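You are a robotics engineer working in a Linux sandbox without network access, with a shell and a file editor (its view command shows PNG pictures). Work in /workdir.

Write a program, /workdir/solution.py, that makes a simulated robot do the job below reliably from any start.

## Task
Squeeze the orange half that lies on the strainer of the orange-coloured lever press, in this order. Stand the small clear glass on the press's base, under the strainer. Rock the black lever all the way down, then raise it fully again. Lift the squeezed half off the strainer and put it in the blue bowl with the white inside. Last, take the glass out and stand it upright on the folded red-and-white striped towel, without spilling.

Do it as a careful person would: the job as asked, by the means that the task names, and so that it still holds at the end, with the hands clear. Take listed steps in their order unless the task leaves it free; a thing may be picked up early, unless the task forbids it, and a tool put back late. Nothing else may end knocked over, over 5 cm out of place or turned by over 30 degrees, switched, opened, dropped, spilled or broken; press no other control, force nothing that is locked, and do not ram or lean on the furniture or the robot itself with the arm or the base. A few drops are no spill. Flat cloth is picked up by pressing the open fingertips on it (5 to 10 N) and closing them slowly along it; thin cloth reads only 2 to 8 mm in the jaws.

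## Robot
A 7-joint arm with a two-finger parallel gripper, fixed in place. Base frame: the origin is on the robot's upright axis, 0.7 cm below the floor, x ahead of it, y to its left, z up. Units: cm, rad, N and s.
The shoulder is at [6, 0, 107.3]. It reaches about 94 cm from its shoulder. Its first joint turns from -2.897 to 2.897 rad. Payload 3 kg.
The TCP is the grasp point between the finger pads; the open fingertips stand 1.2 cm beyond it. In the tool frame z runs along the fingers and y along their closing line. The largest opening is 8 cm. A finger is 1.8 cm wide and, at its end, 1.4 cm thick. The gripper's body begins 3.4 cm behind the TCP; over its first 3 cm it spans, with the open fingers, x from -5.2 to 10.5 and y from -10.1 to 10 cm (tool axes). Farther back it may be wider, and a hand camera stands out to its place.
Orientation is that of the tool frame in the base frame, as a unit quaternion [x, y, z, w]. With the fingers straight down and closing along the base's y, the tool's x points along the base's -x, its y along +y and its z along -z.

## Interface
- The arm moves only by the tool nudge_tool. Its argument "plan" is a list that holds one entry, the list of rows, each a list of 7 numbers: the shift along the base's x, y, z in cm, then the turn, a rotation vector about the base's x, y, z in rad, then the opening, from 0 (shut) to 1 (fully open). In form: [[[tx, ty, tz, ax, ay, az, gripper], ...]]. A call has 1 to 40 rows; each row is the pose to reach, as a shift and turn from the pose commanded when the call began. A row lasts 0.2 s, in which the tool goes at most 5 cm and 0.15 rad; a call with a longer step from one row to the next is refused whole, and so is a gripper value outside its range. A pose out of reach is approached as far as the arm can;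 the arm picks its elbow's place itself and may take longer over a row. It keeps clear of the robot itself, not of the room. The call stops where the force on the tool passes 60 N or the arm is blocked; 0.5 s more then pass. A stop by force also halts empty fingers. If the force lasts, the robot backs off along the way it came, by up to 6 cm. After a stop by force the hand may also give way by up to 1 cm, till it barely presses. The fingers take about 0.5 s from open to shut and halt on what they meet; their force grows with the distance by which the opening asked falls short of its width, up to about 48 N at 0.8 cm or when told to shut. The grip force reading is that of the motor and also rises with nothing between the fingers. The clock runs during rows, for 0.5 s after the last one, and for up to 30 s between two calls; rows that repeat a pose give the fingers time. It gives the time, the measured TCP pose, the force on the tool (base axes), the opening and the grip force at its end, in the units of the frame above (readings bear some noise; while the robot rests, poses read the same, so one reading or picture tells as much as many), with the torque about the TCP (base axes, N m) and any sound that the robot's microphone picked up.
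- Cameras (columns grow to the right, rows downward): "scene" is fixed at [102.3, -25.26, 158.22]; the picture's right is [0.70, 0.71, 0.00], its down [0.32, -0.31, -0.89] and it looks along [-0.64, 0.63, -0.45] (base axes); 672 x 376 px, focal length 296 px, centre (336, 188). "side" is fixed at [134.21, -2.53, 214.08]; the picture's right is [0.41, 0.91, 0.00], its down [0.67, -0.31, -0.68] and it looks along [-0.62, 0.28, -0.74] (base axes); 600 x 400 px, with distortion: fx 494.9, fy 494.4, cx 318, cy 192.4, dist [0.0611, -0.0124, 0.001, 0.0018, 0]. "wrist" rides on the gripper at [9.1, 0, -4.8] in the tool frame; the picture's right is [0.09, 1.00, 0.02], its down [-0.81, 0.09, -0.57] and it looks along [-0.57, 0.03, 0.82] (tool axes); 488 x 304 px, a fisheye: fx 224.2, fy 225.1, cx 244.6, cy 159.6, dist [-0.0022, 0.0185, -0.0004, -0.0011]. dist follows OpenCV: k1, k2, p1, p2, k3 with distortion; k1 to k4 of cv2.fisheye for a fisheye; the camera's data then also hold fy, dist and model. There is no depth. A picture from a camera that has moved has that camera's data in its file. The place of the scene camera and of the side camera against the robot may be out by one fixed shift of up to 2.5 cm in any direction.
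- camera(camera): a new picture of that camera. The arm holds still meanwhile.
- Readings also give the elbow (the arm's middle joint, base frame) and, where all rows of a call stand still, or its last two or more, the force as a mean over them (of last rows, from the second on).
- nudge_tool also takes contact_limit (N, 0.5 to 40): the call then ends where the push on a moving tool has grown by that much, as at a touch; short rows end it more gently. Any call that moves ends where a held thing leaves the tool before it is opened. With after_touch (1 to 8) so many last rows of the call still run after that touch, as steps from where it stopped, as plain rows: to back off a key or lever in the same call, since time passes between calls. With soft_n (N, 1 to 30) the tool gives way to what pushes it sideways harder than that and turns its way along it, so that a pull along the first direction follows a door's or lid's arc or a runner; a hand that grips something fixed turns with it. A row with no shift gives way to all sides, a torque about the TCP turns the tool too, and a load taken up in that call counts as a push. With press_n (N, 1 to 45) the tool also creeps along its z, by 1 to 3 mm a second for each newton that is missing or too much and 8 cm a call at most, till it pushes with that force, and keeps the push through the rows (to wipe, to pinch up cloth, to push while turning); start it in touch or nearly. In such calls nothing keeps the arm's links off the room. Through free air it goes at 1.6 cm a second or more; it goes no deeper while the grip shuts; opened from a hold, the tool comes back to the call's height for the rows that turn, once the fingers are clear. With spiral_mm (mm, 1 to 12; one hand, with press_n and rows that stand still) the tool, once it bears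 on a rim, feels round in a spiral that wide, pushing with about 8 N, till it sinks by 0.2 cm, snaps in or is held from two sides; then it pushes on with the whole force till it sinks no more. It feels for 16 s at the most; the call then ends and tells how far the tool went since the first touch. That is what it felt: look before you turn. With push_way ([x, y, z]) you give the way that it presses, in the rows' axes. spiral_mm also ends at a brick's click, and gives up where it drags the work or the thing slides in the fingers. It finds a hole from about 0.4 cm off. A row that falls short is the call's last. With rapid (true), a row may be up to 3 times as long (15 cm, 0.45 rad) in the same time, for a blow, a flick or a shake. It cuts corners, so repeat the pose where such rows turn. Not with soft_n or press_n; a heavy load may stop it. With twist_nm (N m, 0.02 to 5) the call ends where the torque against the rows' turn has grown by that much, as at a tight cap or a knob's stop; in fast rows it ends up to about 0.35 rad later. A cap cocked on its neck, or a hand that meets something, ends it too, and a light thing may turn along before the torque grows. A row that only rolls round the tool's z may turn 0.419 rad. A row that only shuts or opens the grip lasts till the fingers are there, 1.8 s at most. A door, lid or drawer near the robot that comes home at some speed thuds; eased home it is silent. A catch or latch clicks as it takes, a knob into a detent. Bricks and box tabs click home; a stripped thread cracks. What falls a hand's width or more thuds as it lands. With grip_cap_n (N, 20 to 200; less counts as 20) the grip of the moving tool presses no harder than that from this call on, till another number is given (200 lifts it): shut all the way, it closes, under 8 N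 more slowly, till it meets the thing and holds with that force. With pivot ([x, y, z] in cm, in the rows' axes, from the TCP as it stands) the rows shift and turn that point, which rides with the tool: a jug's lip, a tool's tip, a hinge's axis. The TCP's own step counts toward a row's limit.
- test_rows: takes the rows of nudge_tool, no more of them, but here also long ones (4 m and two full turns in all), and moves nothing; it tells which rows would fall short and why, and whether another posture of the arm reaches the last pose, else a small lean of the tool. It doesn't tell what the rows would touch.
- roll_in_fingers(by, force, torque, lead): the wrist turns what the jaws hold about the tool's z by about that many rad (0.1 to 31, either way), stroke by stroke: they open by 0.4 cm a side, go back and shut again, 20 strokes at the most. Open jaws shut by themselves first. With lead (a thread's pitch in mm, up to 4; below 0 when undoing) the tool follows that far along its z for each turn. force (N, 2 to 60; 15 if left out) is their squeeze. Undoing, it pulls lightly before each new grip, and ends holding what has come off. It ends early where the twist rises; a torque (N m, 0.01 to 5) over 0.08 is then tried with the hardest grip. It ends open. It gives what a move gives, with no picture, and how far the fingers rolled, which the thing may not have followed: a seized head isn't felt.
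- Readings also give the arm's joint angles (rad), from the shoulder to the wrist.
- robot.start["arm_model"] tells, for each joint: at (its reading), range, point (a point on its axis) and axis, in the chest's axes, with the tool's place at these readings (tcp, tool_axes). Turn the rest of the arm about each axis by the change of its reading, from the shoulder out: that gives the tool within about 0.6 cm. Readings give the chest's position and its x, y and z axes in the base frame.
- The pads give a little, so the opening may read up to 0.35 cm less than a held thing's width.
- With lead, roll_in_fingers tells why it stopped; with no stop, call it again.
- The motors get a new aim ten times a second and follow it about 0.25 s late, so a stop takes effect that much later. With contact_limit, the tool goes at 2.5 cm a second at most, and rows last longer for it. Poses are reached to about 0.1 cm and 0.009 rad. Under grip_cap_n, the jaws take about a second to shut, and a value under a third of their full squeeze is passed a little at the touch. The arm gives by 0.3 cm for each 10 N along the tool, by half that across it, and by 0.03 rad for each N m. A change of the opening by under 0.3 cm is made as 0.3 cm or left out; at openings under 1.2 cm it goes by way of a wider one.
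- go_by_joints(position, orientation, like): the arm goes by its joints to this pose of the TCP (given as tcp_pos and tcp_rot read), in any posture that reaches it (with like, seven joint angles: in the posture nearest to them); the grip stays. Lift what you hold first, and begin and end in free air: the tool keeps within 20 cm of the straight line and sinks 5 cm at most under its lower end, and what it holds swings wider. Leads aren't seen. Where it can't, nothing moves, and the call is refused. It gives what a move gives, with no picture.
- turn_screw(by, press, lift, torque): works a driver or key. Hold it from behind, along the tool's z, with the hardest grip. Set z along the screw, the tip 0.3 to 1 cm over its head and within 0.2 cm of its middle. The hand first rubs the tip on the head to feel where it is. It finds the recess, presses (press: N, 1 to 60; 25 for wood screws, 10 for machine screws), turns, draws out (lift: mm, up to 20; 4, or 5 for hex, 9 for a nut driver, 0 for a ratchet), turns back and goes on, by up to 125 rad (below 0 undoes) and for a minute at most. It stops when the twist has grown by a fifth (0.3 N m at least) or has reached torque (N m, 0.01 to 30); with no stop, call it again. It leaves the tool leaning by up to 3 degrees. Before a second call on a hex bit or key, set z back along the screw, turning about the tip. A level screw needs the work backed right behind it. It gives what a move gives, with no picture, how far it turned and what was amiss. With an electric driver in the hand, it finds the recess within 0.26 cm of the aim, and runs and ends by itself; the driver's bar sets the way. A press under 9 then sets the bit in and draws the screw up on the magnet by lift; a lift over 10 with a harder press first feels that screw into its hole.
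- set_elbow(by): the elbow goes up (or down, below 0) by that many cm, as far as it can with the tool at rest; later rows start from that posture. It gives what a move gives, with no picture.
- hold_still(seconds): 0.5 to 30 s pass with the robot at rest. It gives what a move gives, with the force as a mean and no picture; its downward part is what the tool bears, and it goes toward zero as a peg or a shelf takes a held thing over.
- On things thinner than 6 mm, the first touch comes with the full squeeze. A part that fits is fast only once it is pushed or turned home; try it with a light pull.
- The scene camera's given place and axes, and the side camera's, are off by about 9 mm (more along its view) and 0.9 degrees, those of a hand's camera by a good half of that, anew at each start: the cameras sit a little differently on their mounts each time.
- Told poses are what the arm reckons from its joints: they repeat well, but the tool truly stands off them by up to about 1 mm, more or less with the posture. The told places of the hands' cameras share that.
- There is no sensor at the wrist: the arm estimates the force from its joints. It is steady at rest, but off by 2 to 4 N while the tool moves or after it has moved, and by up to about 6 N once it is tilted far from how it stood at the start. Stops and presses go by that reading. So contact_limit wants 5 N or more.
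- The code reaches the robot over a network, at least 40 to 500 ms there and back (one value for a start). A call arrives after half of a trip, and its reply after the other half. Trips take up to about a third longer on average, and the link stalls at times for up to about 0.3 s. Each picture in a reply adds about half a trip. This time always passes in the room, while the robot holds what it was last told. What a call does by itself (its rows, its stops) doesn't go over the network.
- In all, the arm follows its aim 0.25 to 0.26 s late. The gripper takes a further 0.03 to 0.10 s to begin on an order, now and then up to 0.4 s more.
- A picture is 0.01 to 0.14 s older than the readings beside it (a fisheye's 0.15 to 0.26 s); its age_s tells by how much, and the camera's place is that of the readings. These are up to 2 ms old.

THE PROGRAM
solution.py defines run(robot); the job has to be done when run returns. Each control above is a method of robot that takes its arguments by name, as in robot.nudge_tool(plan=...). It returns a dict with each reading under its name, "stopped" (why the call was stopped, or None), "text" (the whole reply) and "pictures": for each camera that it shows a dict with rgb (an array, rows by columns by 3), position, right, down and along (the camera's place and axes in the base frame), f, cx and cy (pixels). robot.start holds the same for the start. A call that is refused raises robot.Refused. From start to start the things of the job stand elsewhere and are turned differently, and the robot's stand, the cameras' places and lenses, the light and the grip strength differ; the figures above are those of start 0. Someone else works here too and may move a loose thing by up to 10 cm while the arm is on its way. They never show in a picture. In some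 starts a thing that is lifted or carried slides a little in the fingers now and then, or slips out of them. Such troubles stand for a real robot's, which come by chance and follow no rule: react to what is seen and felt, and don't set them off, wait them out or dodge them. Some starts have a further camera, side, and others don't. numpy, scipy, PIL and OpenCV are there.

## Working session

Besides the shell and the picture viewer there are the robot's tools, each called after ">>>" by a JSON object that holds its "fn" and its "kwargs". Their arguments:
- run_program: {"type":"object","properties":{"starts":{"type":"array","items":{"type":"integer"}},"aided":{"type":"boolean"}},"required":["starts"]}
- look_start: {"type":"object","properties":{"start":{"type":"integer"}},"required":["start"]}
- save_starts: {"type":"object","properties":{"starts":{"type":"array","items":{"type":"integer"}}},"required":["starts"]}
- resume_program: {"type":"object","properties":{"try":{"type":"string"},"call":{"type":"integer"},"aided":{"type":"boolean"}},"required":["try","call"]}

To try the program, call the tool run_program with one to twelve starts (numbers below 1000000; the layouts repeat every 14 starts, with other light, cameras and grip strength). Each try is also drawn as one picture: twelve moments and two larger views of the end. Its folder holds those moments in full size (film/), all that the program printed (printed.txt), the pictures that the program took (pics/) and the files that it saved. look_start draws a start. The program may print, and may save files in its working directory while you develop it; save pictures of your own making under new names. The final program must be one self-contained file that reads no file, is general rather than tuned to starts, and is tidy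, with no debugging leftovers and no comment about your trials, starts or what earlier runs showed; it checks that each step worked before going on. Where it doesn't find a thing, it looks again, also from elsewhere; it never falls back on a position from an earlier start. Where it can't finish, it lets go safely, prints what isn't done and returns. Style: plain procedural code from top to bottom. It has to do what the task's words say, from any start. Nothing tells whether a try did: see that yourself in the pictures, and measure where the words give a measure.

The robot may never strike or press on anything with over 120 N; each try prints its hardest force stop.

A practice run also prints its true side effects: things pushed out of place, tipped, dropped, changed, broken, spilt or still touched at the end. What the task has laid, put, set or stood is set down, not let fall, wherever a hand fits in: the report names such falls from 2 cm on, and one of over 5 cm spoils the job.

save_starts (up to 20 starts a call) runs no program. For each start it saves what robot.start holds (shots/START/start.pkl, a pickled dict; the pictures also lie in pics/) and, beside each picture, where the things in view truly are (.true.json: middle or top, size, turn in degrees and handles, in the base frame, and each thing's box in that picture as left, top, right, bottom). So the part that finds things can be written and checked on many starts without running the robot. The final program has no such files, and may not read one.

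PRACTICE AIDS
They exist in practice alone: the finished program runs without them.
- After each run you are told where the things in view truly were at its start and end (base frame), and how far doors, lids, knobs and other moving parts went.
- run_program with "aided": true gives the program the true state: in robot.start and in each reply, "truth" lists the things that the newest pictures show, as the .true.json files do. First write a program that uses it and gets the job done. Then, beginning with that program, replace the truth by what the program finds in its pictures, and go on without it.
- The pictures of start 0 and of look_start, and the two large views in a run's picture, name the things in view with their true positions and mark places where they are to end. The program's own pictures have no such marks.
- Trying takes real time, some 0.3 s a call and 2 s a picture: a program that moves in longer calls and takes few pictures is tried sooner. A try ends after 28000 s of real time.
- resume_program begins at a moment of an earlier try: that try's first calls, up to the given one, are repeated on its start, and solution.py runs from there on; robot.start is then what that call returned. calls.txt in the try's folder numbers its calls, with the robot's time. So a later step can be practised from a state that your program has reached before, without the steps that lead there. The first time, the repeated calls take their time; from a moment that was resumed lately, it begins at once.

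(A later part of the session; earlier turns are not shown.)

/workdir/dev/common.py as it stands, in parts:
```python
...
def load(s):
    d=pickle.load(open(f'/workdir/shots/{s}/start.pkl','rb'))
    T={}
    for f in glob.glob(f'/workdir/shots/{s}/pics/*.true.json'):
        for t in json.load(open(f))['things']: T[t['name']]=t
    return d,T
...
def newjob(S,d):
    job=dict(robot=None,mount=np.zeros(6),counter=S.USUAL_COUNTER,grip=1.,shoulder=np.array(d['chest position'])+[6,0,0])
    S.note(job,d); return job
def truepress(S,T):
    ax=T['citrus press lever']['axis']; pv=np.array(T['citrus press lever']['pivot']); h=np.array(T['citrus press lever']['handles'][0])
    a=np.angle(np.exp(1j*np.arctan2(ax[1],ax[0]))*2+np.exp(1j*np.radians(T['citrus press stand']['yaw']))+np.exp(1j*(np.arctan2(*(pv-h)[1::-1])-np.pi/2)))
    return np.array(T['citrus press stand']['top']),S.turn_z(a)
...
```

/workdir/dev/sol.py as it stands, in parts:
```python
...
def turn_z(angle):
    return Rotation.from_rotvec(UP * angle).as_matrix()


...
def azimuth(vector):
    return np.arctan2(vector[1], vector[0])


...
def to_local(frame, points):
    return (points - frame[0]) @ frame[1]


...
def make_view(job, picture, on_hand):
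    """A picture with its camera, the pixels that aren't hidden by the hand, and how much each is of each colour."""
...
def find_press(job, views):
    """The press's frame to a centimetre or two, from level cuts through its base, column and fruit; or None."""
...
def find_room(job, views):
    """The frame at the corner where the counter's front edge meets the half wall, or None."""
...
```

```bash
cd /workdir/dev; cat harness.py wrap.py common.py ed.py build.sh; cat fake.py; ls; ls ..
```

```text
import pickle, sys, time, traceback, numpy as np
np.set_printoptions(precision=2,suppress=True,linewidth=200)
class Rec:
    def __init__(s,robot):
        s.r=robot; s.start=robot.start; s.Refused=robot.Refused; s.log=[('start',{},dict(robot.start))]; s.T={}; s.tr(robot.start); s.job=None
    def tr(s,d):
        for t in d.get('truth') or []: s.T[t['name']]=t
    def __getattr__(s,name):
        def f(**k):
            fr=sys._getframe(1); st=[]
            while fr:
                if fr.f_code.co_filename.endswith('sol.py') and fr.f_code.co_name!='<genexpr>':
                    st.append(f'{fr.f_code.co_name}:{fr.f_lineno}'); s.job=fr.f_locals.get('job',s.job)
                fr=fr.f_back
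            extra={'stack':st[::-1][1:],'job':{a:b for a,b in (s.job or {}).items() if a in ('press','room','glass','towel','bowl','mount','counter','glass height','fit','orange')}}
            try: d=getattr(s.r,name)(**k)
            except s.Refused as e:
                s.log.append(('refused',k,dict(extra,stopped='REFUSED '+name+' '+str(e),text='',pictures={}))); raise
            s.log.append((name,k,dict(d,**extra))); s.tr(d); return d
        return f
def go(robot,patch=None,after=None):
    import sol as S
    r=Rec(robot); t=time.process_time()
    if patch: patch(S,r)
    try:
        try: S.run(r)
        except Exception: traceback.print_exc(limit=-3,file=sys.stdout)
        if after: after(S,r)
    finally:
        pickle.dump(r.log,open('log.pkl','wb')); open('sol.txt','w').write(open(S.__file__).read()); print('cpu',round(time.process_time()-t))
def watch(S,r):
    """log every find with its fit and its error against the truth"""
    from common import truepress
    N={'find_glass':'juice glass','find_towel':'folded tea towel','find_bowl':'cereal bowl','find_orange':'orange half'}
    def wrap(n):
        g=getattr(S,n)
        def f(job,views,*a):
            job['fit']=None; t=time.process_time(); x=g(job,views,*a); t=time.process_time()-t; e=None
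            try:
                if n=='calibrate': e=job['counter']-r.T['citrus press stand']['top'][2]+2
                elif x is not None and n in N: e=S.apart(x,np.array(r.T[N[n]]['centre']))
                elif x is not None and 'press' in n: P=truepress(S,r.T); e=np.r_[S.apart(x[0],P[0]),np.degrees(S.azimuth(P[1].T@x[1][:,0]))]
                if n=='find_glass' and len(views)>4 and x is not None: e=np.r_[e,job['glass height']-r.T['juice glass']['size'][2]]
            except KeyError: e=np.nan
            r.log[-1][2].setdefault('finds',[]).append((n,len(views),job['fit'],e,x,t)); return x
        setattr(S,n,f)
    for n in list(N)+['fit_press','find_press','calibrate']: wrap(n)
def peek(S,r):
    r.hold_still(seconds=2); r.camera(camera='wrist'); r.camera(camera='scene')
import sys
sys.path.insert(0,'/workdir/dev')
import harness
def run(robot): harness.go(robot,harness.watch,harness.peek)
import pickle, json, glob, numpy as np
def load(s):
    d=pickle.load(open(f'/workdir/shots/{s}/start.pkl','rb'))
    T={}
    for f in glob.glob(f'/workdir/shots/{s}/pics/*.true.json'):
        for t in json.load(open(f))['things']: T[t['name']]=t
    return d,T
import cv2
def project(p,P):
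    P=np.asarray(P,float); d=P-p['position']
    x=d@p['right']; y=d@p['down']; z=d@p['along']
    k=p.get('dist'); m=p.get('model'); fy=p.get('fy',p['f'])
    if m=='fisheye':
        r=np.hypot(x,y)+1e-9; th=np.arctan2(r,z); t2=th*th
        s=th*(1+t2*(k[0]+t2*(k[1]+t2*(k[2]+t2*k[3]))))/r
        a,b=x*s,y*s; ok=th<1.35
    else:
        zz=np.maximum(z,1e-3); a,b=x/zz,y/zz; ok=(z>1)&(a*a+b*b<2.5)
        if k is not None:
            r2=np.minimum(a*a+b*b,2.5); s=1+r2*(k[0]+r2*(k[1]+r2*k[4]))
            a,b=a*s+2*k[2]*a*b+k[3]*(r2+2*a*a), b*s+k[2]*(r2+2*b*b)+2*k[3]*a*b
    uv=np.stack([p['cx']+p['f']*a,p['cy']+fy*b],-1)
    uv[~ok]=-1e4
    return uv
def ray(p,uv):
    uv=np.asarray(uv,float); fy=p.get('fy',p['f'])
    a=(uv[...,0]-p['cx'])/p['f']; b=(uv[...,1]-p['cy'])/fy
    k=p.get('dist'); m=p.get('model')
    if m=='fisheye':
        r=np.hypot(a,b)+1e-9; th=r.copy()
        for _ in range(8):
            t2=th*th; th=r/(1+t2*(k[0]+t2*(k[1]+t2*(k[2]+t2*k[3]))))
        x,y,z=a/r*np.sin(th),b/r*np.sin(th),np.cos(th)
    else:
        x,y=a,b
        if k is not None:
            for _ in range(8):
                r2=x*x+y*y; s=1+r2*(k[0]+r2*(k[1]+r2*k[4]))
                x,y=(a-2*k[2]*x*y-k[3]*(r2+2*x*x))/s,(b-k[2]*(r2+2*y*y)-2*k[3]*x*y)/s
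        z=np.ones_like(x)
    d=x[...,None]*p['right']+y[...,None]*p['down']+z[...,None]*p['along']
    return d/np.linalg.norm(d,axis=-1,keepdims=True)
def onplane(p,uv,z):
    d=ray(p,uv); return p['position']+d*((z-p['position'][2])/d[...,2])[...,None]
def topview(p,z,c,ang,hw,hh,res):
    u=np.array([np.cos(ang),np.sin(ang),0]); v=np.array([-np.sin(ang),np.cos(ang),0])
    X,Y=np.meshgrid(np.arange(-hw,hw,res),np.arange(hh,-hh,-res))
    P=np.array([c[0],c[1],z])+X[...,None]*u+Y[...,None]*v
    uv=project(p,P).astype(np.float32)-0.5
    return cv2.remap(p['rgb'],uv[...,0],uv[...,1],cv2.INTER_LINEAR)
def save(name,img): cv2.imwrite(name,np.ascontiguousarray(img[...,::-1]) if img.ndim==3 else img)
def tile(ims,n):
    h=max(i.shape[0] for i in ims); w=max(i.shape[1] for i in ims)
    M=np.zeros((h*((len(ims)+n-1)//n),w*n,3),np.uint8)
    for k,i in enumerate(ims):
        if i.ndim==2: i=np.dstack([i]*3)
        M[k//n*h:k//n*h+i.shape[0],k%n*w:k%n*w+i.shape[1]]=i
    return M
def tri(obs):
    A=np.zeros((3,3));b=np.zeros(3)
    for p,uv in obs:
        d=ray(p,uv); M=np.eye(3)-np.outer(d,d); A+=M; b+=M@p['position']
    X=np.linalg.solve(A,b); return X,[float(np.round(np.linalg.norm(project(p,X[None])[0]-uv),1)) for p,uv in obs]
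np.set_printoptions(precision=2,suppress=True,linewidth=200)
def newjob(S,d):
    job=dict(robot=None,mount=np.zeros(6),counter=S.USUAL_COUNTER,grip=1.,shoulder=np.array(d['chest position'])+[6,0,0])
    S.note(job,d); return job
def truepress(S,T):
    ax=T['citrus press lever']['axis']; pv=np.array(T['citrus press lever']['pivot']); h=np.array(T['citrus press lever']['handles'][0])
    a=np.angle(np.exp(1j*np.arctan2(ax[1],ax[0]))*2+np.exp(1j*np.radians(T['citrus press stand']['yaw']))+np.exp(1j*(np.arctan2(*(pv-h)[1::-1])-np.pi/2)))
    return np.array(T['citrus press stand']['top']),S.turn_z(a)
def rundir(n):
    n=str(n)
    if n.startswith('/'): return n
    a,b=(n.split('.')+['*'])[:2]
    return sorted(glob.glob('/workdir/runs/%03d_start%s'%(int(a),b)))[0]
def runlog(n): return pickle.load(open(rundir(n)+'/log.pkl','rb'))
def jobat(S,L,i):
    """job as it was at call i"""
    d=L[0][2]; job=newjob(S,d); low,high=np.array(d['arm_model']['range'],float).T; low[3]=S.STRAIGHT_ELBOW
    job.update(low=low,high=high); job['glass height']=S.GLASS_HEIGHT
    p=d['pictures']['wrist']; eye=np.array(p['position']),np.c_[p['right'],p['down'],p['along']]
    job['eye']=S.to_local(job['pose'],eye[0]),job['pose'][1].T@eye[1]
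    for n,k,d in L[1:i+1]:
        if 'tcp_pos' in d: S.note(job,d)
    if i: job.update(L[i][2]['job'])
    return job
def truthat(L,i):
    T={}
    for n,k,d in L[:i+1]:
        for t in d.get('truth') or []: T[t['name']]=t
    return T
def wristviews(S,L,job,sel=None):
    """views of a log with .i .T (truth then) .stack"""
    V=[];T={}
    for i,(n,k,d) in enumerate(L):
        if 'tcp_pos' in d: S.note(job,d)
        for t in d.get('truth') or []: T[t['name']]=t
        if n=='camera' and 'wrist' in d['pictures']:
            st=' '.join(x.split(':')[0] for x in d['stack'])
            if sel and not sel(i,st): continue
            v=S.make_view(job,d['pictures']['wrist'],True); v.update(i=i,T=dict(T),stack=st,tcp=job['pose'],opening=job['reading']['opening']); V.append(v)
    return V
import os
def dataset(S,r):
    """calibrated job and all wrist views of a run"""
    L=runlog(r); n=max(i for i,x in enumerate(L) if i and any(s.startswith('survey') for s in x[2]['stack'])); job=jobat(S,L,min(n+1,len(L)-1)); f=rundir(r)+'/cal.pkl'
    if not os.path.exists(f):
        V=wristviews(S,L,job); S.calibrate(job,V[:14]); pickle.dump((job['mount'],job['counter']),open(f,'wb'))
    job['mount'],job['counter']=pickle.load(open(f,'rb'))
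    job['press']=S.at_height(job['press'][0],job['counter']+2),job['press'][1]
    return job,wristviews(S,L,job)
RUNS='9.0 9.5 9.8 10.1 10.2 10.3 10.4 10.6 10.7 10.9 10.10 10.11 10.13'.split()
import re
def put(file,name,text):
    """replace top-level def `name` in parts/file by text"""
    f='/workdir/dev/parts/'+file; s=open(f).read()
    m=re.search(r'^def '+name+r'\(.*?(?=^\n\n(?:def |# ---|class )|\Z)',s,re.S|re.M)
    assert m,name
    text=text.strip('\n')
    s=s[:m.start()]+text+'\n'+s[m.end():] if text else s[:m.start()-2]+s[m.end():]
    open(f,'w').write(s)
def sub(file,a,b):
    f='/workdir/dev/parts/'+file; s=open(f).read(); assert s.count(a)==1,(s.count(a),a); open(f,'w').write(s.replace(a,b))
def add(file,text):
    open('/workdir/dev/parts/'+file,'a').write('\n\n'+text.strip('\n')+'\n')
#!/bin/sh
cd /workdir/dev; cat parts/*.py > sol.py; python3 -m py_compile sol.py
"""kinematic dry run of the whole program with true perception; python3 fake.py mode seeds.."""
from why import *
import sys,io,contextlib,time
ROOMS=pickle.load(open('rooms.pkl','rb'))
class Fake:
    class Refused(Exception): pass
    def __init__(s,n,mode):
        s.rng=np.random.default_rng(n); d,T=load(n%56); s.start=d; s.mode=mode; s.calls=0; s.notes=[]
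        s.press=truepress(S,T); s.counter=s.press[0][2]-2; u,v,a=np.array(ROOMS[n%14])+s.rng.normal(0,[1.5,1,1]); R=s.press[1]@S.turn_z(-np.radians(a)); s.room=(s.press[0]-R@[u,v,2],R)
        g=lambda k:np.array([*T[k]['centre'][:2],s.counter])
        s.at={'glass':g('juice glass'),'towel':g('folded tea towel'),'bowl':g('cereal bowl'),'orange':S.to_world(s.press,S.SEAT)}; s.H=T['juice glass']['size'][2]
        s.job=jobat(S,[(0,0,d)],0); s.q=s.job['posture']; s.open=8.; s.held=None; s.grips=0; s.fired=False
        if mode in s.at and mode!='orange': s.move(mode)
    def free(s,name,p,onbase=False):
        r={'glass':3.5,'towel':9,'bowl':7.5,'orange':3.6}; u,v,_=S.to_local(s.room,p); x,y,_=S.to_local(s.press,p)
        if u>-r[name]-3 or v<r[name]+1 or v>61-r[name]: return False
        if onbase: return S.outside_base(x,y)<-1.5 and np.hypot(x,y-7.8)>7
        return S.outside_base(x,y)>r[name] and all(S.apart(p,s.at[o])>r[name]+r[o] for o in ('glass','towel','bowl') if o!=name)
    def move(s,name,onbase=False):
        for _ in range(200):
            p=s.at[name]+s.rng.uniform(5,10)*S.heading(s.rng.uniform(0,7))
            if s.free(name,p,onbase): s.at[name]=p; s.notes.append(S.to_local(s.press,p)[:2].round()); return
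    def reply(s,stopped=None):
        p,R=S.tool_poses(s.job,s.q[None]); s.calls+=1; s.p,s.R=p[0],R[0]
        if s.held in s.at: s.at[s.held]=s.p+(s.R@s.off if s.held=='glass' else -2.2*S.UP)
        return {'tcp_pos':p[0],'tcp_rot':Rotation.from_matrix(R[0]).as_quat(),'joint angles':s.q,'opening':s.open,'stopped':stopped,'ft_force':[0,0,0],'text':''}
    def hold_still(s,**k): return s.reply()
    def go_by_joints(s,position,orientation,like): s.q=np.array(like); return s.reply()
    def nudge_tool(s,plan,**k):
        s.reply(); s.calls-=1; p0,R0=s.p,s.R
        for row in plan[0]:
            assert len(plan[0])<=40
            p=p0+row[:3]; R=Rotation.from_rotvec(row[3:6]).as_matrix()@R0
            if s.held=='lever': p[2]=max(p[2],s.press[0][2]+19.3)
            if s.held=='glass' and (p+R@s.off)[2]<s.ground(p+R@s.off)-.05 and 'contact_limit' in k: return s.reply('touch')
            q,m=S.reach(s.job,s.q[None],p[None],R[None],4); s.q=q[0]
            if m[0]>.02: s.notes.append('SHORT'); return s.reply('short')
        s.reply(); s.calls-=1
        if row[6]==0 and not s.held:
            s.open=0
            if S.apart(s.p,s.at['glass'])<1.5 and s.p[2]<s.at['glass'][2]+s.H: s.held='glass'; s.open=6.3; s.off=(s.at['glass']-s.p)@s.R; s.grips+=1
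            elif np.linalg.norm(s.p-s.at['orange']-2*S.UP)<2: s.held='orange'; s.open=6.2
            elif s.p[2]>s.counter+35: s.held='lever'; s.open=2.6
        elif row[6]>0:
            if s.held in s.at and (s.held=='glass' or S.apart(s.p,s.press[0])>5): s.at[s.held][2]=s.ground(s.at[s.held])
            s.held=None; s.open=8*row[6]
        if not s.fired:
            if s.mode=='base' and s.grips==1 and S.apart(s.at['orange'],s.at['bowl'])<4 and S.apart(s.p,s.at['glass'])<8: s.fired=True; s.move('glass',True)
            if s.mode=='orange' and s.held=='orange' and S.apart(s.p,s.press[0])>9:
                for _ in range(500):
                    p=S.at_height(s.p+s.rng.uniform()*(s.at['bowl']-s.p)+s.rng.normal(0,3,3),s.counter)
                    if s.free('orange',p) or (s.free('orange',p,True) and S.apart(p,s.press[0])>7.5): break
                p[2]=s.ground(p); s.at['orange']=p; s.held=None; s.open=0; s.fired=True; s.notes.append(S.to_local(s.press,p)[:2].round()); return s.reply('lost')
        return s.reply()
    def ground(s,p):
        x,y,_=S.to_local(s.press,p); return s.counter+(2 if S.outside_base(x,y)<0 else 1.7 if S.apart(p,s.at['towel'])<8 else 0)
def patch(r):
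    def first(job): job.update(press=r.press,room=r.room,eye=r.job['eye'],counter=r.counter); return True
    def thing(n):
        def f(job,views,around,half,*a):
            if n=='glass': job['glass height']=r.H
            return r.at[n].copy() if np.abs(r.at[n]-around)[:2].max()<=half else None
        return f
    S.first_look=first; S.look=lambda *a:{'a':1}; S.find_press=lambda *a:r.press; S.find_room=lambda *a:r.room; S.calibrate=lambda *a:True; S.fit_press=lambda *a:r.press
    for n in r.at: setattr(S,'find_'+n,thing(n))
    for n in ('over_stripes',): setattr(S,n,lambda *a:True)
BR,OR=S.begin_route,S.onward_route
def dry(n,mode,verbose=False):
    r=Fake(n,mode); patch(r); out=io.StringIO(); t=time.process_time(); last=[]
    def br(job,options,ignore=(),*a,**k):
        x=BR(job,options,ignore,*a,**k)
        if x is None:
            if sys._getframe(1).f_code.co_name=='look_at': r.notes.append('nolook')
            else: last[:]=[dict(job),options,ignore,False]
        return x
    def o(job,options):
        last[:]=[dict(job),options,('glass' if job['held']=='glass' else 'bowl',),True]; return OR(job,options)
    S.begin_route,S.onward_route=br,o
    with contextlib.redirect_stdout(out): S.run(r)
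    ok=out.getvalue().startswith('Done')
    if not ok or verbose or any(isinstance(x,str) for x in r.notes): print(mode,n,'L',n%14,out.getvalue().split('. Not')[0].strip(),out.getvalue().count(','),*r.notes[:5],r.calls,'cpu',round(time.process_time()-t),flush=True)
    if not ok and last: why(*last,top=1)
    return ok
if __name__=='__main__':
    a,b=int(sys.argv[2]),int(sys.argv[3])
    for m in sys.argv[1].split(','): print(m,sum(dry(n,m,b-a==1) for n in range(a,b)),'of',b-a,flush=True)
__pycache__
build.sh
common.py
e1.py
e2.py
e3.py
e4.py
ed.py
exp.py
fake.py
gl.py
harness.py
kin.py
m_scene0.png
m_scene1.png
m_side0.png
m_side1.png
m_wrist0.png
m_wrist1.png
parts
parts_v1
parts_v2
pics.py
rep.py
rig.py
rooms.pkl
show.py
sol.py
t1.py
t10.py
t11.py
t12.py
t13.py
t14.py
t15.py
t16.py
t17.py
t18.py
t19.py
t2.py
t20.py
t21.py
t22.py
t23.py
t24.py
t25.py
t26.py
t27.py
t28.py
t29.py
t3.py
t30.py
t31.py
t32.py
t4.py
t5.py
t6.py
t7.py
t8.py
t9.py
why.py
wrap.py
z.png
z2.png
dev
pics
runs
shots
solution.py
start0
```

```bash
cd /workdir/dev && cat rep.py show.py pics.py t30.py t31.py t32.py; ls ../runs 2>/dev/null | tail -30
```

```text
"""rep.py RUN[.START].. : finds (fit/err) per try, and odd stops"""
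from common import *
import sys,re
def dirs(a):
    p=a.split('.'); return sorted(glob.glob('/workdir/runs/%03d_start%s'%(int(p[0]),p[1] if len(p)>1 else '*')),key=lambda s:int(s.split('start')[-1]))
def fm(x): return '-' if x is None else ','.join(('%.2f'%v).replace('0.','.',int(abs(v)<1)) for v in np.ravel(x))
if __name__=='__main__':
  for a in sys.argv[1:]:
    for D in dirs(a):
        L=runlog(D); print('==',D.split('/')[-1],end=''); last=None
        for i,(n,k,d) in enumerate(L[1:],1):
            st=[x.split(':')[0] for x in d['stack'] if x[0]!='<']
            if st and st[0]!=last: last=st[0]; print('\n ',last[:18],i,end=': ')
            s=d['stopped']
            if s and 'changed by as much' not in s: print(f'[{i} {s[:70]}]',end=' ')
            for f,nv,fit,e,x,t in d.get('finds',[]):
                if f=='find_press' and nv<4 and x is not None: continue
                fit=None if fit is None else np.ravel(fit)[f=='calibrate' and 1 or 0]
                print(f"{f.replace('find_','')[:3]}{nv if nv>1 else ''}:{fm(fit)}/{fm(e)}",end=' ')
        print()
from common import *
import sys
from scipy.spatial.transform import Rotation as Rot
if __name__=='__main__':
  L=runlog(sys.argv[1]); a,b=(int(sys.argv[2]),int(sys.argv[3])) if len(sys.argv)>3 else (0,999)
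  if a<0: a+=len(L)
  if b<0: b+=len(L)
  for i,(n,k,d) in enumerate(L):
    if not(a<=i<=b) or i==0: continue
    d['stack']=[x for x in d['stack'] if x[0]!='<']
    P=d['job'].get('press') or (np.zeros(3),np.eye(3)); s='>'.join(x.split(':')[0][:9]+(':'+x.split(':')[1] if j==len(d['stack'][:2])-1 or j==0 else '') for j,x in enumerate(d['stack'][:2]))
    if 'tcp_pos' in d:
        R=P[1].T@Rot.from_quat(d['tcp_rot']).as_matrix()
        print(i,s,n[:2],'p',np.round((d['tcp_pos']-P[0])@P[1],1),'yp',round(np.degrees(np.arctan2(-R[0,2],R[1,2]))),round(np.degrees(np.arcsin(-R[2,2]))),'F',np.round(np.array(d['ft_force'])@P[1]).astype(int),'o',d['opening'],(d['stopped'] or '').replace('the force on the tool changed by as much as was asked','TOUCH').split('; the comm')[0][8:150],*[l for l in d['text'].split('\n') if 'heard' in l])
    else:
        print(i,s,n[:3],k.get('camera',''),d['stopped'] or '',*[f"{t['name'][:6]}{np.round((t['centre']-P[0])@P[1],1)}t{t['tilt']}" for t in d.get('truth') or [] if t['name'] in('juice glass','orange half')],*[f"lev {t['now']}" for t in d.get('truth') or [] if 'lever' in t['name'] and t['now']!=-62])
from common import *
import sys
L=runlog(sys.argv[1])
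ims=[]
sel=[int(x) for x in sys.argv[3:]]
for i,(n,k,d) in enumerate(L):
    if n=='camera' and (not sel or i in sel):
        for c,p in d['pictures'].items():
            im=p['rgb'].copy()
            if c!='wrist':
                uv=project(p,np.array([tcp]))[0]; x=int(np.clip(uv[0]-81,0,im.shape[1]-163)); y=int(np.clip(uv[1]-55,0,im.shape[0]-101)); im=cv2.resize(im[y:y+101,x:x+163],(488,304),interpolation=cv2.INTER_CUBIC)
            cv2.putText(im,str(i),(5,20),0,0.7,(255,255,0),2); ims.append(im)
    if 'tcp_pos' in d: tcp=d['tcp_pos']
save('/workdir/dev/z.png',tile(ims,int(sys.argv[2])))
from fake import *
def rooms(run,calls):
    L=runlog(run); r=Fake(int(run.split('.')[1])%14,'none')
    for i in calls:
        job=jobat(S,L,i); T=truthat(L,i); P=truepress(S,T); u,v,a=ROOMS[int(run.split('.')[1])%14]; R=P[1]@S.turn_z(-np.radians(a)); room=(P[0]-R@[u,v,2],R)
        print(run,i,'press err',S.to_local(P,job['press'][0]).round(),round(np.degrees(S.azimuth(P[1].T@job['press'][1][:,0]))),'room err',S.to_local(room,job['room'][0]).round(),round(np.degrees(S.azimuth(R.T@job['room'][1][:,0]))),job['posture'],blame(job,job['posture'],()),'tcp room',S.to_local(room,job['pose'][0]).round())
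if __name__=='__main__': rooms(sys.argv[1],[int(x) for x in sys.argv[2:]])
from common import *
import sol as S
ims=[]
for r,ks in (('17.16',[0]),('17.20',[0,2]),('17.21',[1])):
    L=runlog(r); job=jobat(S,L,1); V=wristviews(S,L,job,lambda i,s:i<16)
    for k in ks:
        v=V[k]; ims+=[v['rgb'].astype(np.uint8),(255*np.dstack([v['orange'],v['green'],v['white']])).astype(np.uint8),(255*np.dstack([v['red'],0*v['red'],v['blue']])).astype(np.uint8)]
save('z.png',tile(ims,3))
from common import *
import sol as S
from rep import dirs
def wy(c): l=np.log(np.asarray(c,float)+6); return np.stack([l[...,0]-l[...,1],l[...,1]-l[...,2]],-1)
def fpts(job,opening): return np.array([[[0.8,s*(opening/2+y-0.45*(z+1.2)),z] for s in(-1,1) for y in(0.9,1.2,1.5) for z in np.linspace(-1.2,-2.6,6)]])
rows=[];ims=[]
for D in dirs('10')+dirs('11')+dirs('17'):
    L=runlog(D); job=jobat(S,L,1); V=wristviews(S,L,job,lambda i,s:i<12 or i%5==0); T=truthat(L,12); P=truepress(S,T)
    F=np.array([np.median(S.sample(v,v['rgb'],S.to_world(v['tcp'],fpts(job,v['opening'])))[0],0) for v in V if v['opening']>7]); f=wy(F)
    v=V[0]; med=lambda pts,q=50:np.percentile(wy(S.sample(v,S.blur(v['rgb'],.6),pts).reshape(-1,3)),q,axis=0)
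    tw=wy(S.sample(v,S.blur(v['rgb'],.6),S.grid(np.array(T['folded tea towel']['centre']),4,.3)).reshape(-1,3)); tw=np.median(tw[tw[:,0]>np.percentile(tw[:,0],60)],0)
    row=np.r_[np.median(f,0),f.std(0),med(S.to_world(P,S.grid(np.array([0,-13,0.]),5,.5))),med(S.to_world(P,S.grid(np.array([0,0,15.5]),1.5,.3))),tw,med(S.grid(np.array(T['cereal bowl']['centre'])+[0,0,3],4,.5)),med(S.to_world(P,S.grid(np.array([-15,-8,-2.]),4,.5))),med(S.to_world(P,S.grid(np.zeros(3),3,.5)))]
    rows.append(row)
    if len(rows)%3==0:
        im=v['rgb'].astype(np.uint8).copy()
        for x,y in S.project(v,S.to_world(v['tcp'],fpts(job,8)))[0]: cv2.circle(im,(int(x),int(y)),1,(255,0,0),-1)
        ims.append(im[200:,60:460])
X=np.array(rows); N='finger fstd base fruit red bowl stone grate'.split()
for k,n in enumerate(N):
    x=X[:,2*k:2*k+2]; y=x-X[:,:2]; print(f'{n:7s} raw',x.min(0),x.max(0),x.std(0),' balanced',y.min(0),y.max(0),y.std(0), 'y-.6w raw',(x@[-.6,1]).min().round(2),(x@[-.6,1]).max().round(2),'bal',(y@[-.6,1]).min().round(2),(y@[-.6,1]).max().round(2))
save('z.png',tile(ims,3))
010_start12
010_start13
010_start2
010_start3
010_start4
010_start6
010_start7
010_start8
010_start9
011_start14
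011_start17
011_start18
011_start26
012_start14
013_start14
014_start14
015_start14
016_start14
017_start14
017_start15
017_start16
017_start19
017_start20
017_start21
017_start22
017_start23
017_start24
017_start25
017_start27
017_start32
```

```bash
cd /workdir/dev && export OMP_NUM_THREADS=1 OPENBLAS_NUM_THREADS=1 && cp -r parts parts_v3 && cat > t33.py <<'EOF'
from common import *
import sol as S, sys
ROOMS=pickle.load(open('rooms.pkl','rb'))
def trueroom(n,P):
    u,v,a=ROOMS[n%14]; R=P[1]@S.turn_z(-np.radians(a)); return (P[0]-R@[u,v,2],R)
def err(A,B): return None if B is None else np.r_[S.to_local(A,B[0])[:2],np.degrees(S.azimuth(A[1].T@B[1][:,0]))].round().astype(int)
if __name__=='__main__':
  for n in list(range(56))+[61,75,89,103]:
    d,T=load(n); job=newjob(S,d); P=truepress(S,T); out=[]
    for use in (('wrist','scene'),):
        V=[S.make_view(job,p,k=='wrist') for k,p in d['pictures'].items() if k in use]
        job['press']=S.find_press(job,V); f=job['fit']; room=job['press'] and S.find_room(job,V)
        out+= [round(float(f),2),err(P,job['press']),err(trueroom(n,P),room)]
    R=trueroom(n,P)
    print(n,'side' in d['pictures'],*out,'| sh in room',S.to_local(R,job['shoulder'])[:2].round(),'room yaw',round(np.degrees(S.azimuth(R[1][:,1]))),'press facing',round(np.degrees(S.azimuth(P[1].T@(P[0]-job['shoulder'])))-90), 'tcp',S.to_local(R,job['pose'][0]).round())
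EOF
python3 t33.py; python3 rep.py 17.16 17.20 17.21 17.32 | cut -c1-600
```

```text
0 True 0.88 [ 0  0 -2] [-1  0  0] | sh in room [-101.  -22.] room yaw 90 press facing -45 tcp [-84.   2.  58.]
1 True 1.04 [-1  0 -1] [ 0 -1  0] | sh in room [-48. -38.] room yaw 1 press facing 16 tcp [-38. -12.  57.]
2 True 0.75 [0 0 1] [-3 -1 -1] | sh in room [-76. -31.] room yaw -41 press facing -10 tcp [-63.  -3.  57.]
3 True 0.84 [-1  1 -5] [-2  0 -1] | sh in room [-45. -35.] room yaw 44 press facing -26 tcp [-22.  -9.  55.]
4 True 1.03 [0 1 1] [0 0 1] | sh in room [-54. -42.] room yaw -48 press facing -8 tcp [-34. -17.  58.]
5 True 0.81 [ 0 -1  3] [-2 -4 -3] | sh in room [-48. -36.] room yaw -40 press facing 4 tcp [-40.  -0.  55.]
6 True 1.07 [ 1  0 -1] [0 1 0] | sh in room [-83. -27.] room yaw 52 press facing -31 tcp [-75.   8.  55.]
7 True 0.94 [0 0 0] [1 0 0] | sh in room [-45. -37.] room yaw 1 press facing -21 tcp [-36.  -4.  54.]
8 True 1.01 [ 0 -1  2] [ 0 -1  1] | sh in room [-37. -23.] room yaw 51 press facing 13 tcp [-46.   7.  57.]
9 True 0.85 [-1  0 -3] [-3  1 -1] | sh in room [-53. -23.] room yaw 6 press facing -12 tcp [-68.   9.  55.]
10 True 0.95 [-1  1  4] [-5 -1 -1] | sh in room [-52. -35.] room yaw -51 press facing 18 tcp [-32.  -9.  57.]
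11 True 1.05 [-1  0  0] [-3  0  0] | sh in room [-38. -18.] room yaw 3 press facing 4 tcp [-22.   5.  57.]
12 True 1.01 [-1  1  1] [-1  1  1] | sh in room [-66. -26.] room yaw 87 press facing -28 tcp [-83.  13.  55.]
13 True 0.76 [ 0  0 -4] [3 3 3] | sh in room [-81. -25.] room yaw 52 press facing -10 tcp [-87.   5.  54.]
14 True 0.8 [ 1  0 -2] [1 0 0] | sh in room [-101.  -22.] room yaw 90 press facing -45 tcp [-97.  10.  54.]
15 True 1.1 [ 1 -1 -1] [2 0 0] | sh in room [-48. -38.] room yaw 1 press facing 16 tcp [-62. -14.  57.]
16 True 0.91 [-1 -1  5] [0 0 0] | sh in room [-76. -31.] room yaw -41 press facing -10 tcp [-52.  -8.  55.]
17 True 0.82 [ 0  0 -1] [5 0 0] | sh in room [-45. -35.] room yaw 44 press facing -26 tcp [-51.   1.  54.]
18 True 1.09 [-1  0  1] [-3 -1 -1] | sh in room [-54. -42.] room yaw -48 press facing -8 tcp [-48. -13.  55.]
19 True 0.94 [ 0 -1 -1] [-1  0 -1] | sh in room [-48. -36.] room yaw -40 press facing 4 tcp [-54.  -4.  55.]
20 True 0.82 [-1 -2  3] [1 1 3] | sh in room [-83. -27.] room yaw 52 press facing -31 tcp [-69.  -3.  59.]
21 True 0.95 [-1 -1 -4] [0 0 1] | sh in room [-45. -37.] room yaw 1 press facing -21 tcp [-57.  -3.  55.]
22 True 0.69 [-1 -1  2] [0 1 1] | sh in room [-37. -23.] room yaw 51 press facing 13 tcp [-39.   7.  55.]
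23 True 1.01 [ 1 -1  1] [0 0 0] | sh in room [-53. -23.] room yaw 6 press facing -12 tcp [-24.  -7.  54.]
24 True 0.92 [ 0 -1  0] [ 4 -1  0] | sh in room [-52. -35.] room yaw -51 press facing 18 tcp [-49.  -5.  54.]
25 True 0.96 [0 0 0] [2 1 0] | sh in room [-38. -18.] room yaw 3 press facing 4 tcp [-32.   9.  60.]
26 True 0.56 [ 1 -1 25] [6 0 0] | sh in room [-66. -26.] room yaw 87 press facing -28 tcp [-16. -14.  40.]
27 True 0.99 [-1  0 -4] [-1  0  0] | sh in room [-81. -25.] room yaw 52 press facing -10 tcp [-54.  -0.  55.]
28 True 0.97 [-1 -1  6] [ 0 -1 -1] | sh in room [-101.  -22.] room yaw 90 press facing -45 tcp [-90.   7.  58.]
29 True 0.93 [-1  0  3] [-1  0  0] | sh in room [-48. -38.] room yaw 1 press facing 16 tcp [-38. -12.  59.]
30 True 0.89 [0 0 1] [1 1 1] | sh in room [-76. -31.] room yaw -41 press facing -10 tcp [-58.  -5.  55.]
31 True 0.86 [ 0  1 -1] [2 0 0] | sh in room [-45. -35.] room yaw 44 press facing -26 tcp [-69. -12.  54.]
32 True 0.84 [0 1 1] [4 4 2] | sh in room [-54. -42.] room yaw -48 press facing -8 tcp [-56.  -6.  58.]
33 True 0.87 [0 0 3] [9 0 0] | sh in room [-48. -36.] room yaw -40 press facing 4 tcp [-24. -14.  55.]
34 True 1.03 [-1 -1 -1] [-3  0  0] | sh in room [-83. -27.] room yaw 52 press facing -31 tcp [-91.   3.  54.]
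35 True 0.98 [-1 -1 -4] [-1 -1  0] | sh in room [-45. -37.] room yaw 1 press facing -21 tcp [-61.  -6.  55.]
36 True 1.1 [0 0 2] [ 0 -1 -1] | sh in room [-37. -23.] room yaw 51 press facing 12 tcp [-41.   7.  55.]
37 True 0.91 [ 0 -2  1] [2 0 0] | sh in room [-53. -23.] room yaw 6 press facing -12 tcp [-66.   9.  54.]
38 True 0.96 [0 1 0] [5 1 1] | sh in room [-52. -35.] room yaw -51 press facing 18 tcp [-63.  -9.  55.]
39 True 0.9 [0 0 0] [-1  0  0] | sh in room [-38. -18.] room yaw 3 press facing 4 tcp [-65.  -4.  55.]
40 True 0.7 [ 0  0 -3] [1 0 0] | sh in room [-66. -26.] room yaw 87 press facing -28 tcp [-81.  14.  55.]
41 True 1.01 [ 1 -1  4] [-2 -1  0] | sh in room [-81. -25.] room yaw 52 press facing -10 tcp [-52.  -5.  55.]
42 True 0.91 [ 1  0 -2] [-2  1  0] | sh in room [-101.  -22.] room yaw 90 press facing -45 tcp [-75. -11.  57.]
43 True 1.05 [ 2 -1  3] [0 1 0] | sh in room [-48. -38.] room yaw 1 press facing 16 tcp [-32.  -7.  55.]
44 True 1.04 [ 1  0 -3] [1 0 0] | sh in room [-76. -31.] room yaw -41 press facing -10 tcp [-52.  -8.  55.]
45 True 0.84 [-1  0 -5] [-4  0  1] | sh in room [-45. -36.] room yaw 44 press facing -26 tcp [-68. -12.  58.]
46 True 1.05 [0 0 1] [ 0 -1 -1] | sh in room [-54. -42.] room yaw -48 press facing -8 tcp [-35.  -9.  55.]
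47 True 0.94 [0 1 3] [0 0 0] | sh in room [-48. -36.] room yaw -40 press facing 4 tcp [-40.  -0.  55.]
48 True 1.07 [ 0  0 -1] [0 0 0] | sh in room [-83. -27.] room yaw 52 press facing -31 tcp [-59.  -6.  54.]
49 True 0.87 [ 1  4 -4] [0 1 0] | sh in room [-45. -37.] room yaw 1 press facing -21 tcp [-32.  -7.  55.]
50 True 0.82 [ 0  0 -2] [ 1 -1 -2] | sh in room [-37. -23.] room yaw 51 press facing 13 tcp [-41.   7.  55.]
51 True 0.66 [ 1 -1  1] [0 0 0] | sh in room [-53. -23.] room yaw 6 press facing -12 tcp [-25.   0.  54.]
52 True 0.88 [-2  1  4] [-6  1  0] | sh in room [-52. -35.] room yaw -51 press facing 18 tcp [-45.  -5.  58.]
53 True 0.91 [1 1 4] [1 0 0] | sh in room [-38. -18.] room yaw 3 press facing 4 tcp [-24.   6.  54.]
54 True 0.97 [-1  0 -3] [-1 -1 -1] | sh in room [-66. -26.] room yaw 87 press facing -28 tcp [-73.   7.  54.]
55 True 0.96 [ 2  0 -4] [4 0 0] | sh in room [-81. -25.] room yaw 52 press facing -10 tcp [-51.  -6.  55.]
61 True 1.04 [ 0 -1  3] [ 4 -1  0] | sh in room [-48. -37.] room yaw -40 press facing 4 tcp [-21. -11.  55.]
75 True 0.99 [ 0  1 -1] [0 3 0] | sh in room [-48. -37.] room yaw -40 press facing 4 tcp [-57.  -2.  54.]
89 True 0.75 [0 1 3] [-1  0  0] | sh in room [-48. -37.] room yaw -40 press facing 4 tcp [-41.  -8.  60.]
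103 True 0.98 [-1  0  3] [5 1 1] | sh in room [-48. -37.] room yaw -40 press facing 4 tcp [-68. -18.  61.]
== 017_start16
  survey 1: cal:-/1.10 cal:-/1.10 cal:-/1.10 cal:-/1.10 cal:-/1.10 cal:-/1.10 
== 017_start20
  survey 1: cal9:.03/.02 pre9:.76/.41,-1.17 fit9:.40/.25,-.12 tow9:.86/.81 bow9:.48/.39 gla9:.59/.02,-.05 ora9:.39/- cal9:.02/-.05 pre9:.75/.41,-1.17 fit9:.39/.27,-.12 tow9:.86/.79 bow9:.49/.14 gla9:.66/.03,.00 ora9:.40/- cal9:.02/.03 pre9:.75/.41,-1.17 fit9:.40/.18,.03 tow9:.87/.83 bow9:.50/.20 gla9:.55/.05,-.05 ora9:.44/- cal9:.03/.03 pre9:.84/.41,-1.17 fit9:.46/.20,-.12 tow9:.87/.99 bow9:.44/- cal9:.03/.05 pre9:.69/.41,-1.17 fit9:.33/.20,.03 tow9:.80/.63 bow9:.47/.24 gla9:.56/.03,-.10 ora9:.37/- [181 the arm was blocked (hand on something outside); the commanded pose is] cal9:.02/-.01 pre9:
== 017_start21
  survey 1: cal9:.02/-.02 pre9:1.05/.44,-3.58 fit9:.54/.13,-.43 tow9:.90/1.16 bow9:.42/- cal9:.03/-.01 pre9:1.05/.44,-3.58 fit9:.53/.13,-.58 tow9:.91/1.23 bow9:.41/- cal9:.02/-.05 pre9:1.04/.63,-3.58 fit9:.53/.19,-.28 tow9:.90/1.01 bow9:.41/- cal9:.03/-.00 pre9:1.04/.44,-3.58 fit9:.54/.13,-.58 tow9:.81/1.02 bow9:.41/- cal:-/-.00 cal9:.03/-.02 pre9:1.01/.44,-3.58 fit9:.53/.07,-.58 tow9:.76/1.18 bow9:.43/- 
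== 017_start32
  survey 1: cal9:.03/.06 pre9:1.11/.36,-2.89 fit9:.50/.17,-.19 tow9:.87/1.15 bow9:.44/- cal:-/.06 cal:-/.06 cal9:.03/.12 pre9:1.08/.85,-2.89 fit9:.53/.11,-.04 tow9:.80/1.09 bow9:.46/.65 gla9:.57/.08,-.05 ora9:.80/.78 
  stand_glass_under_ 65: gla:.84/.09 gla:.83/.08 gla:.82/.08 gla:.85/.14 fit:.45/.20,-1.24 gla3:.62/.17 
  rock_lever 90: gla:.44/.21 
  put_orange_in_bowl 111: bow:.65/.25 ora:.72/.16 
  stand_glass_on_tow 136: gla:.50/.06 gla:.60/.25 gla:.70/.23 gla:.66/.15 tow:.85/.04 gla3:.69/.30 tow3:.85/.53 
```

```bash
cd /workdir/dev && export OMP_NUM_THREADS=1 OPENBLAS_NUM_THREADS=1 && python3 t32.py && python3 t31.py
```

```text
finger  raw [-0.17 -0.07] [0.03 0.09] [0.05 0.04]  balanced [0. 0.] [0. 0.] [0. 0.] y-.6w raw -0.07 0.13 bal 0.0 0.0
fstd    raw [0. 0.] [0.11 0.05] [0.02 0.01]  balanced [-0.02 -0.08] [0.19 0.11] [0.05 0.04] y-.6w raw -0.01 0.02 bal -0.12 0.07
base    raw [0.33 0.39] [0.6  1.14] [0.07 0.17]  balanced [0.4  0.42] [0.61 1.12] [0.05 0.16] y-.6w raw 0.11 0.88 bal 0.12 0.83
fruit   raw [0.36 0.53] [0.64 1.8 ] [0.07 0.28]  balanced [0.4  0.56] [0.67 1.79] [0.06 0.27] y-.6w raw 0.24 1.54 bal 0.24 1.47
red     raw [ 0.38 -0.14] [0.97 0.3 ] [0.12 0.1 ]  balanced [ 0.46 -0.09] [0.97 0.29] [0.11 0.08] y-.6w raw -0.62 -0.18 bal -0.62 -0.19
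bowl    raw [-0.14 -0.03] [0.07 0.14] [0.05 0.05]  balanced [-0.07 -0.02] [0.05 0.08] [0.02 0.02] y-.6w raw -0.05 0.16 bal -0.03 0.11
stone   raw [-0.77  0.07] [-0.3   0.48] [0.12 0.12]  balanced [-0.78  0.09] [-0.28  0.46] [0.12 0.11] y-.6w raw 0.36 0.9 bal 0.32 0.79
grate   raw [ 0.01 -0.01] [0.44 0.38] [0.12 0.11]  balanced [0.07 0.01] [0.43 0.45] [0.11 0.11] y-.6w raw -0.09 0.19 bal -0.06 0.19
```

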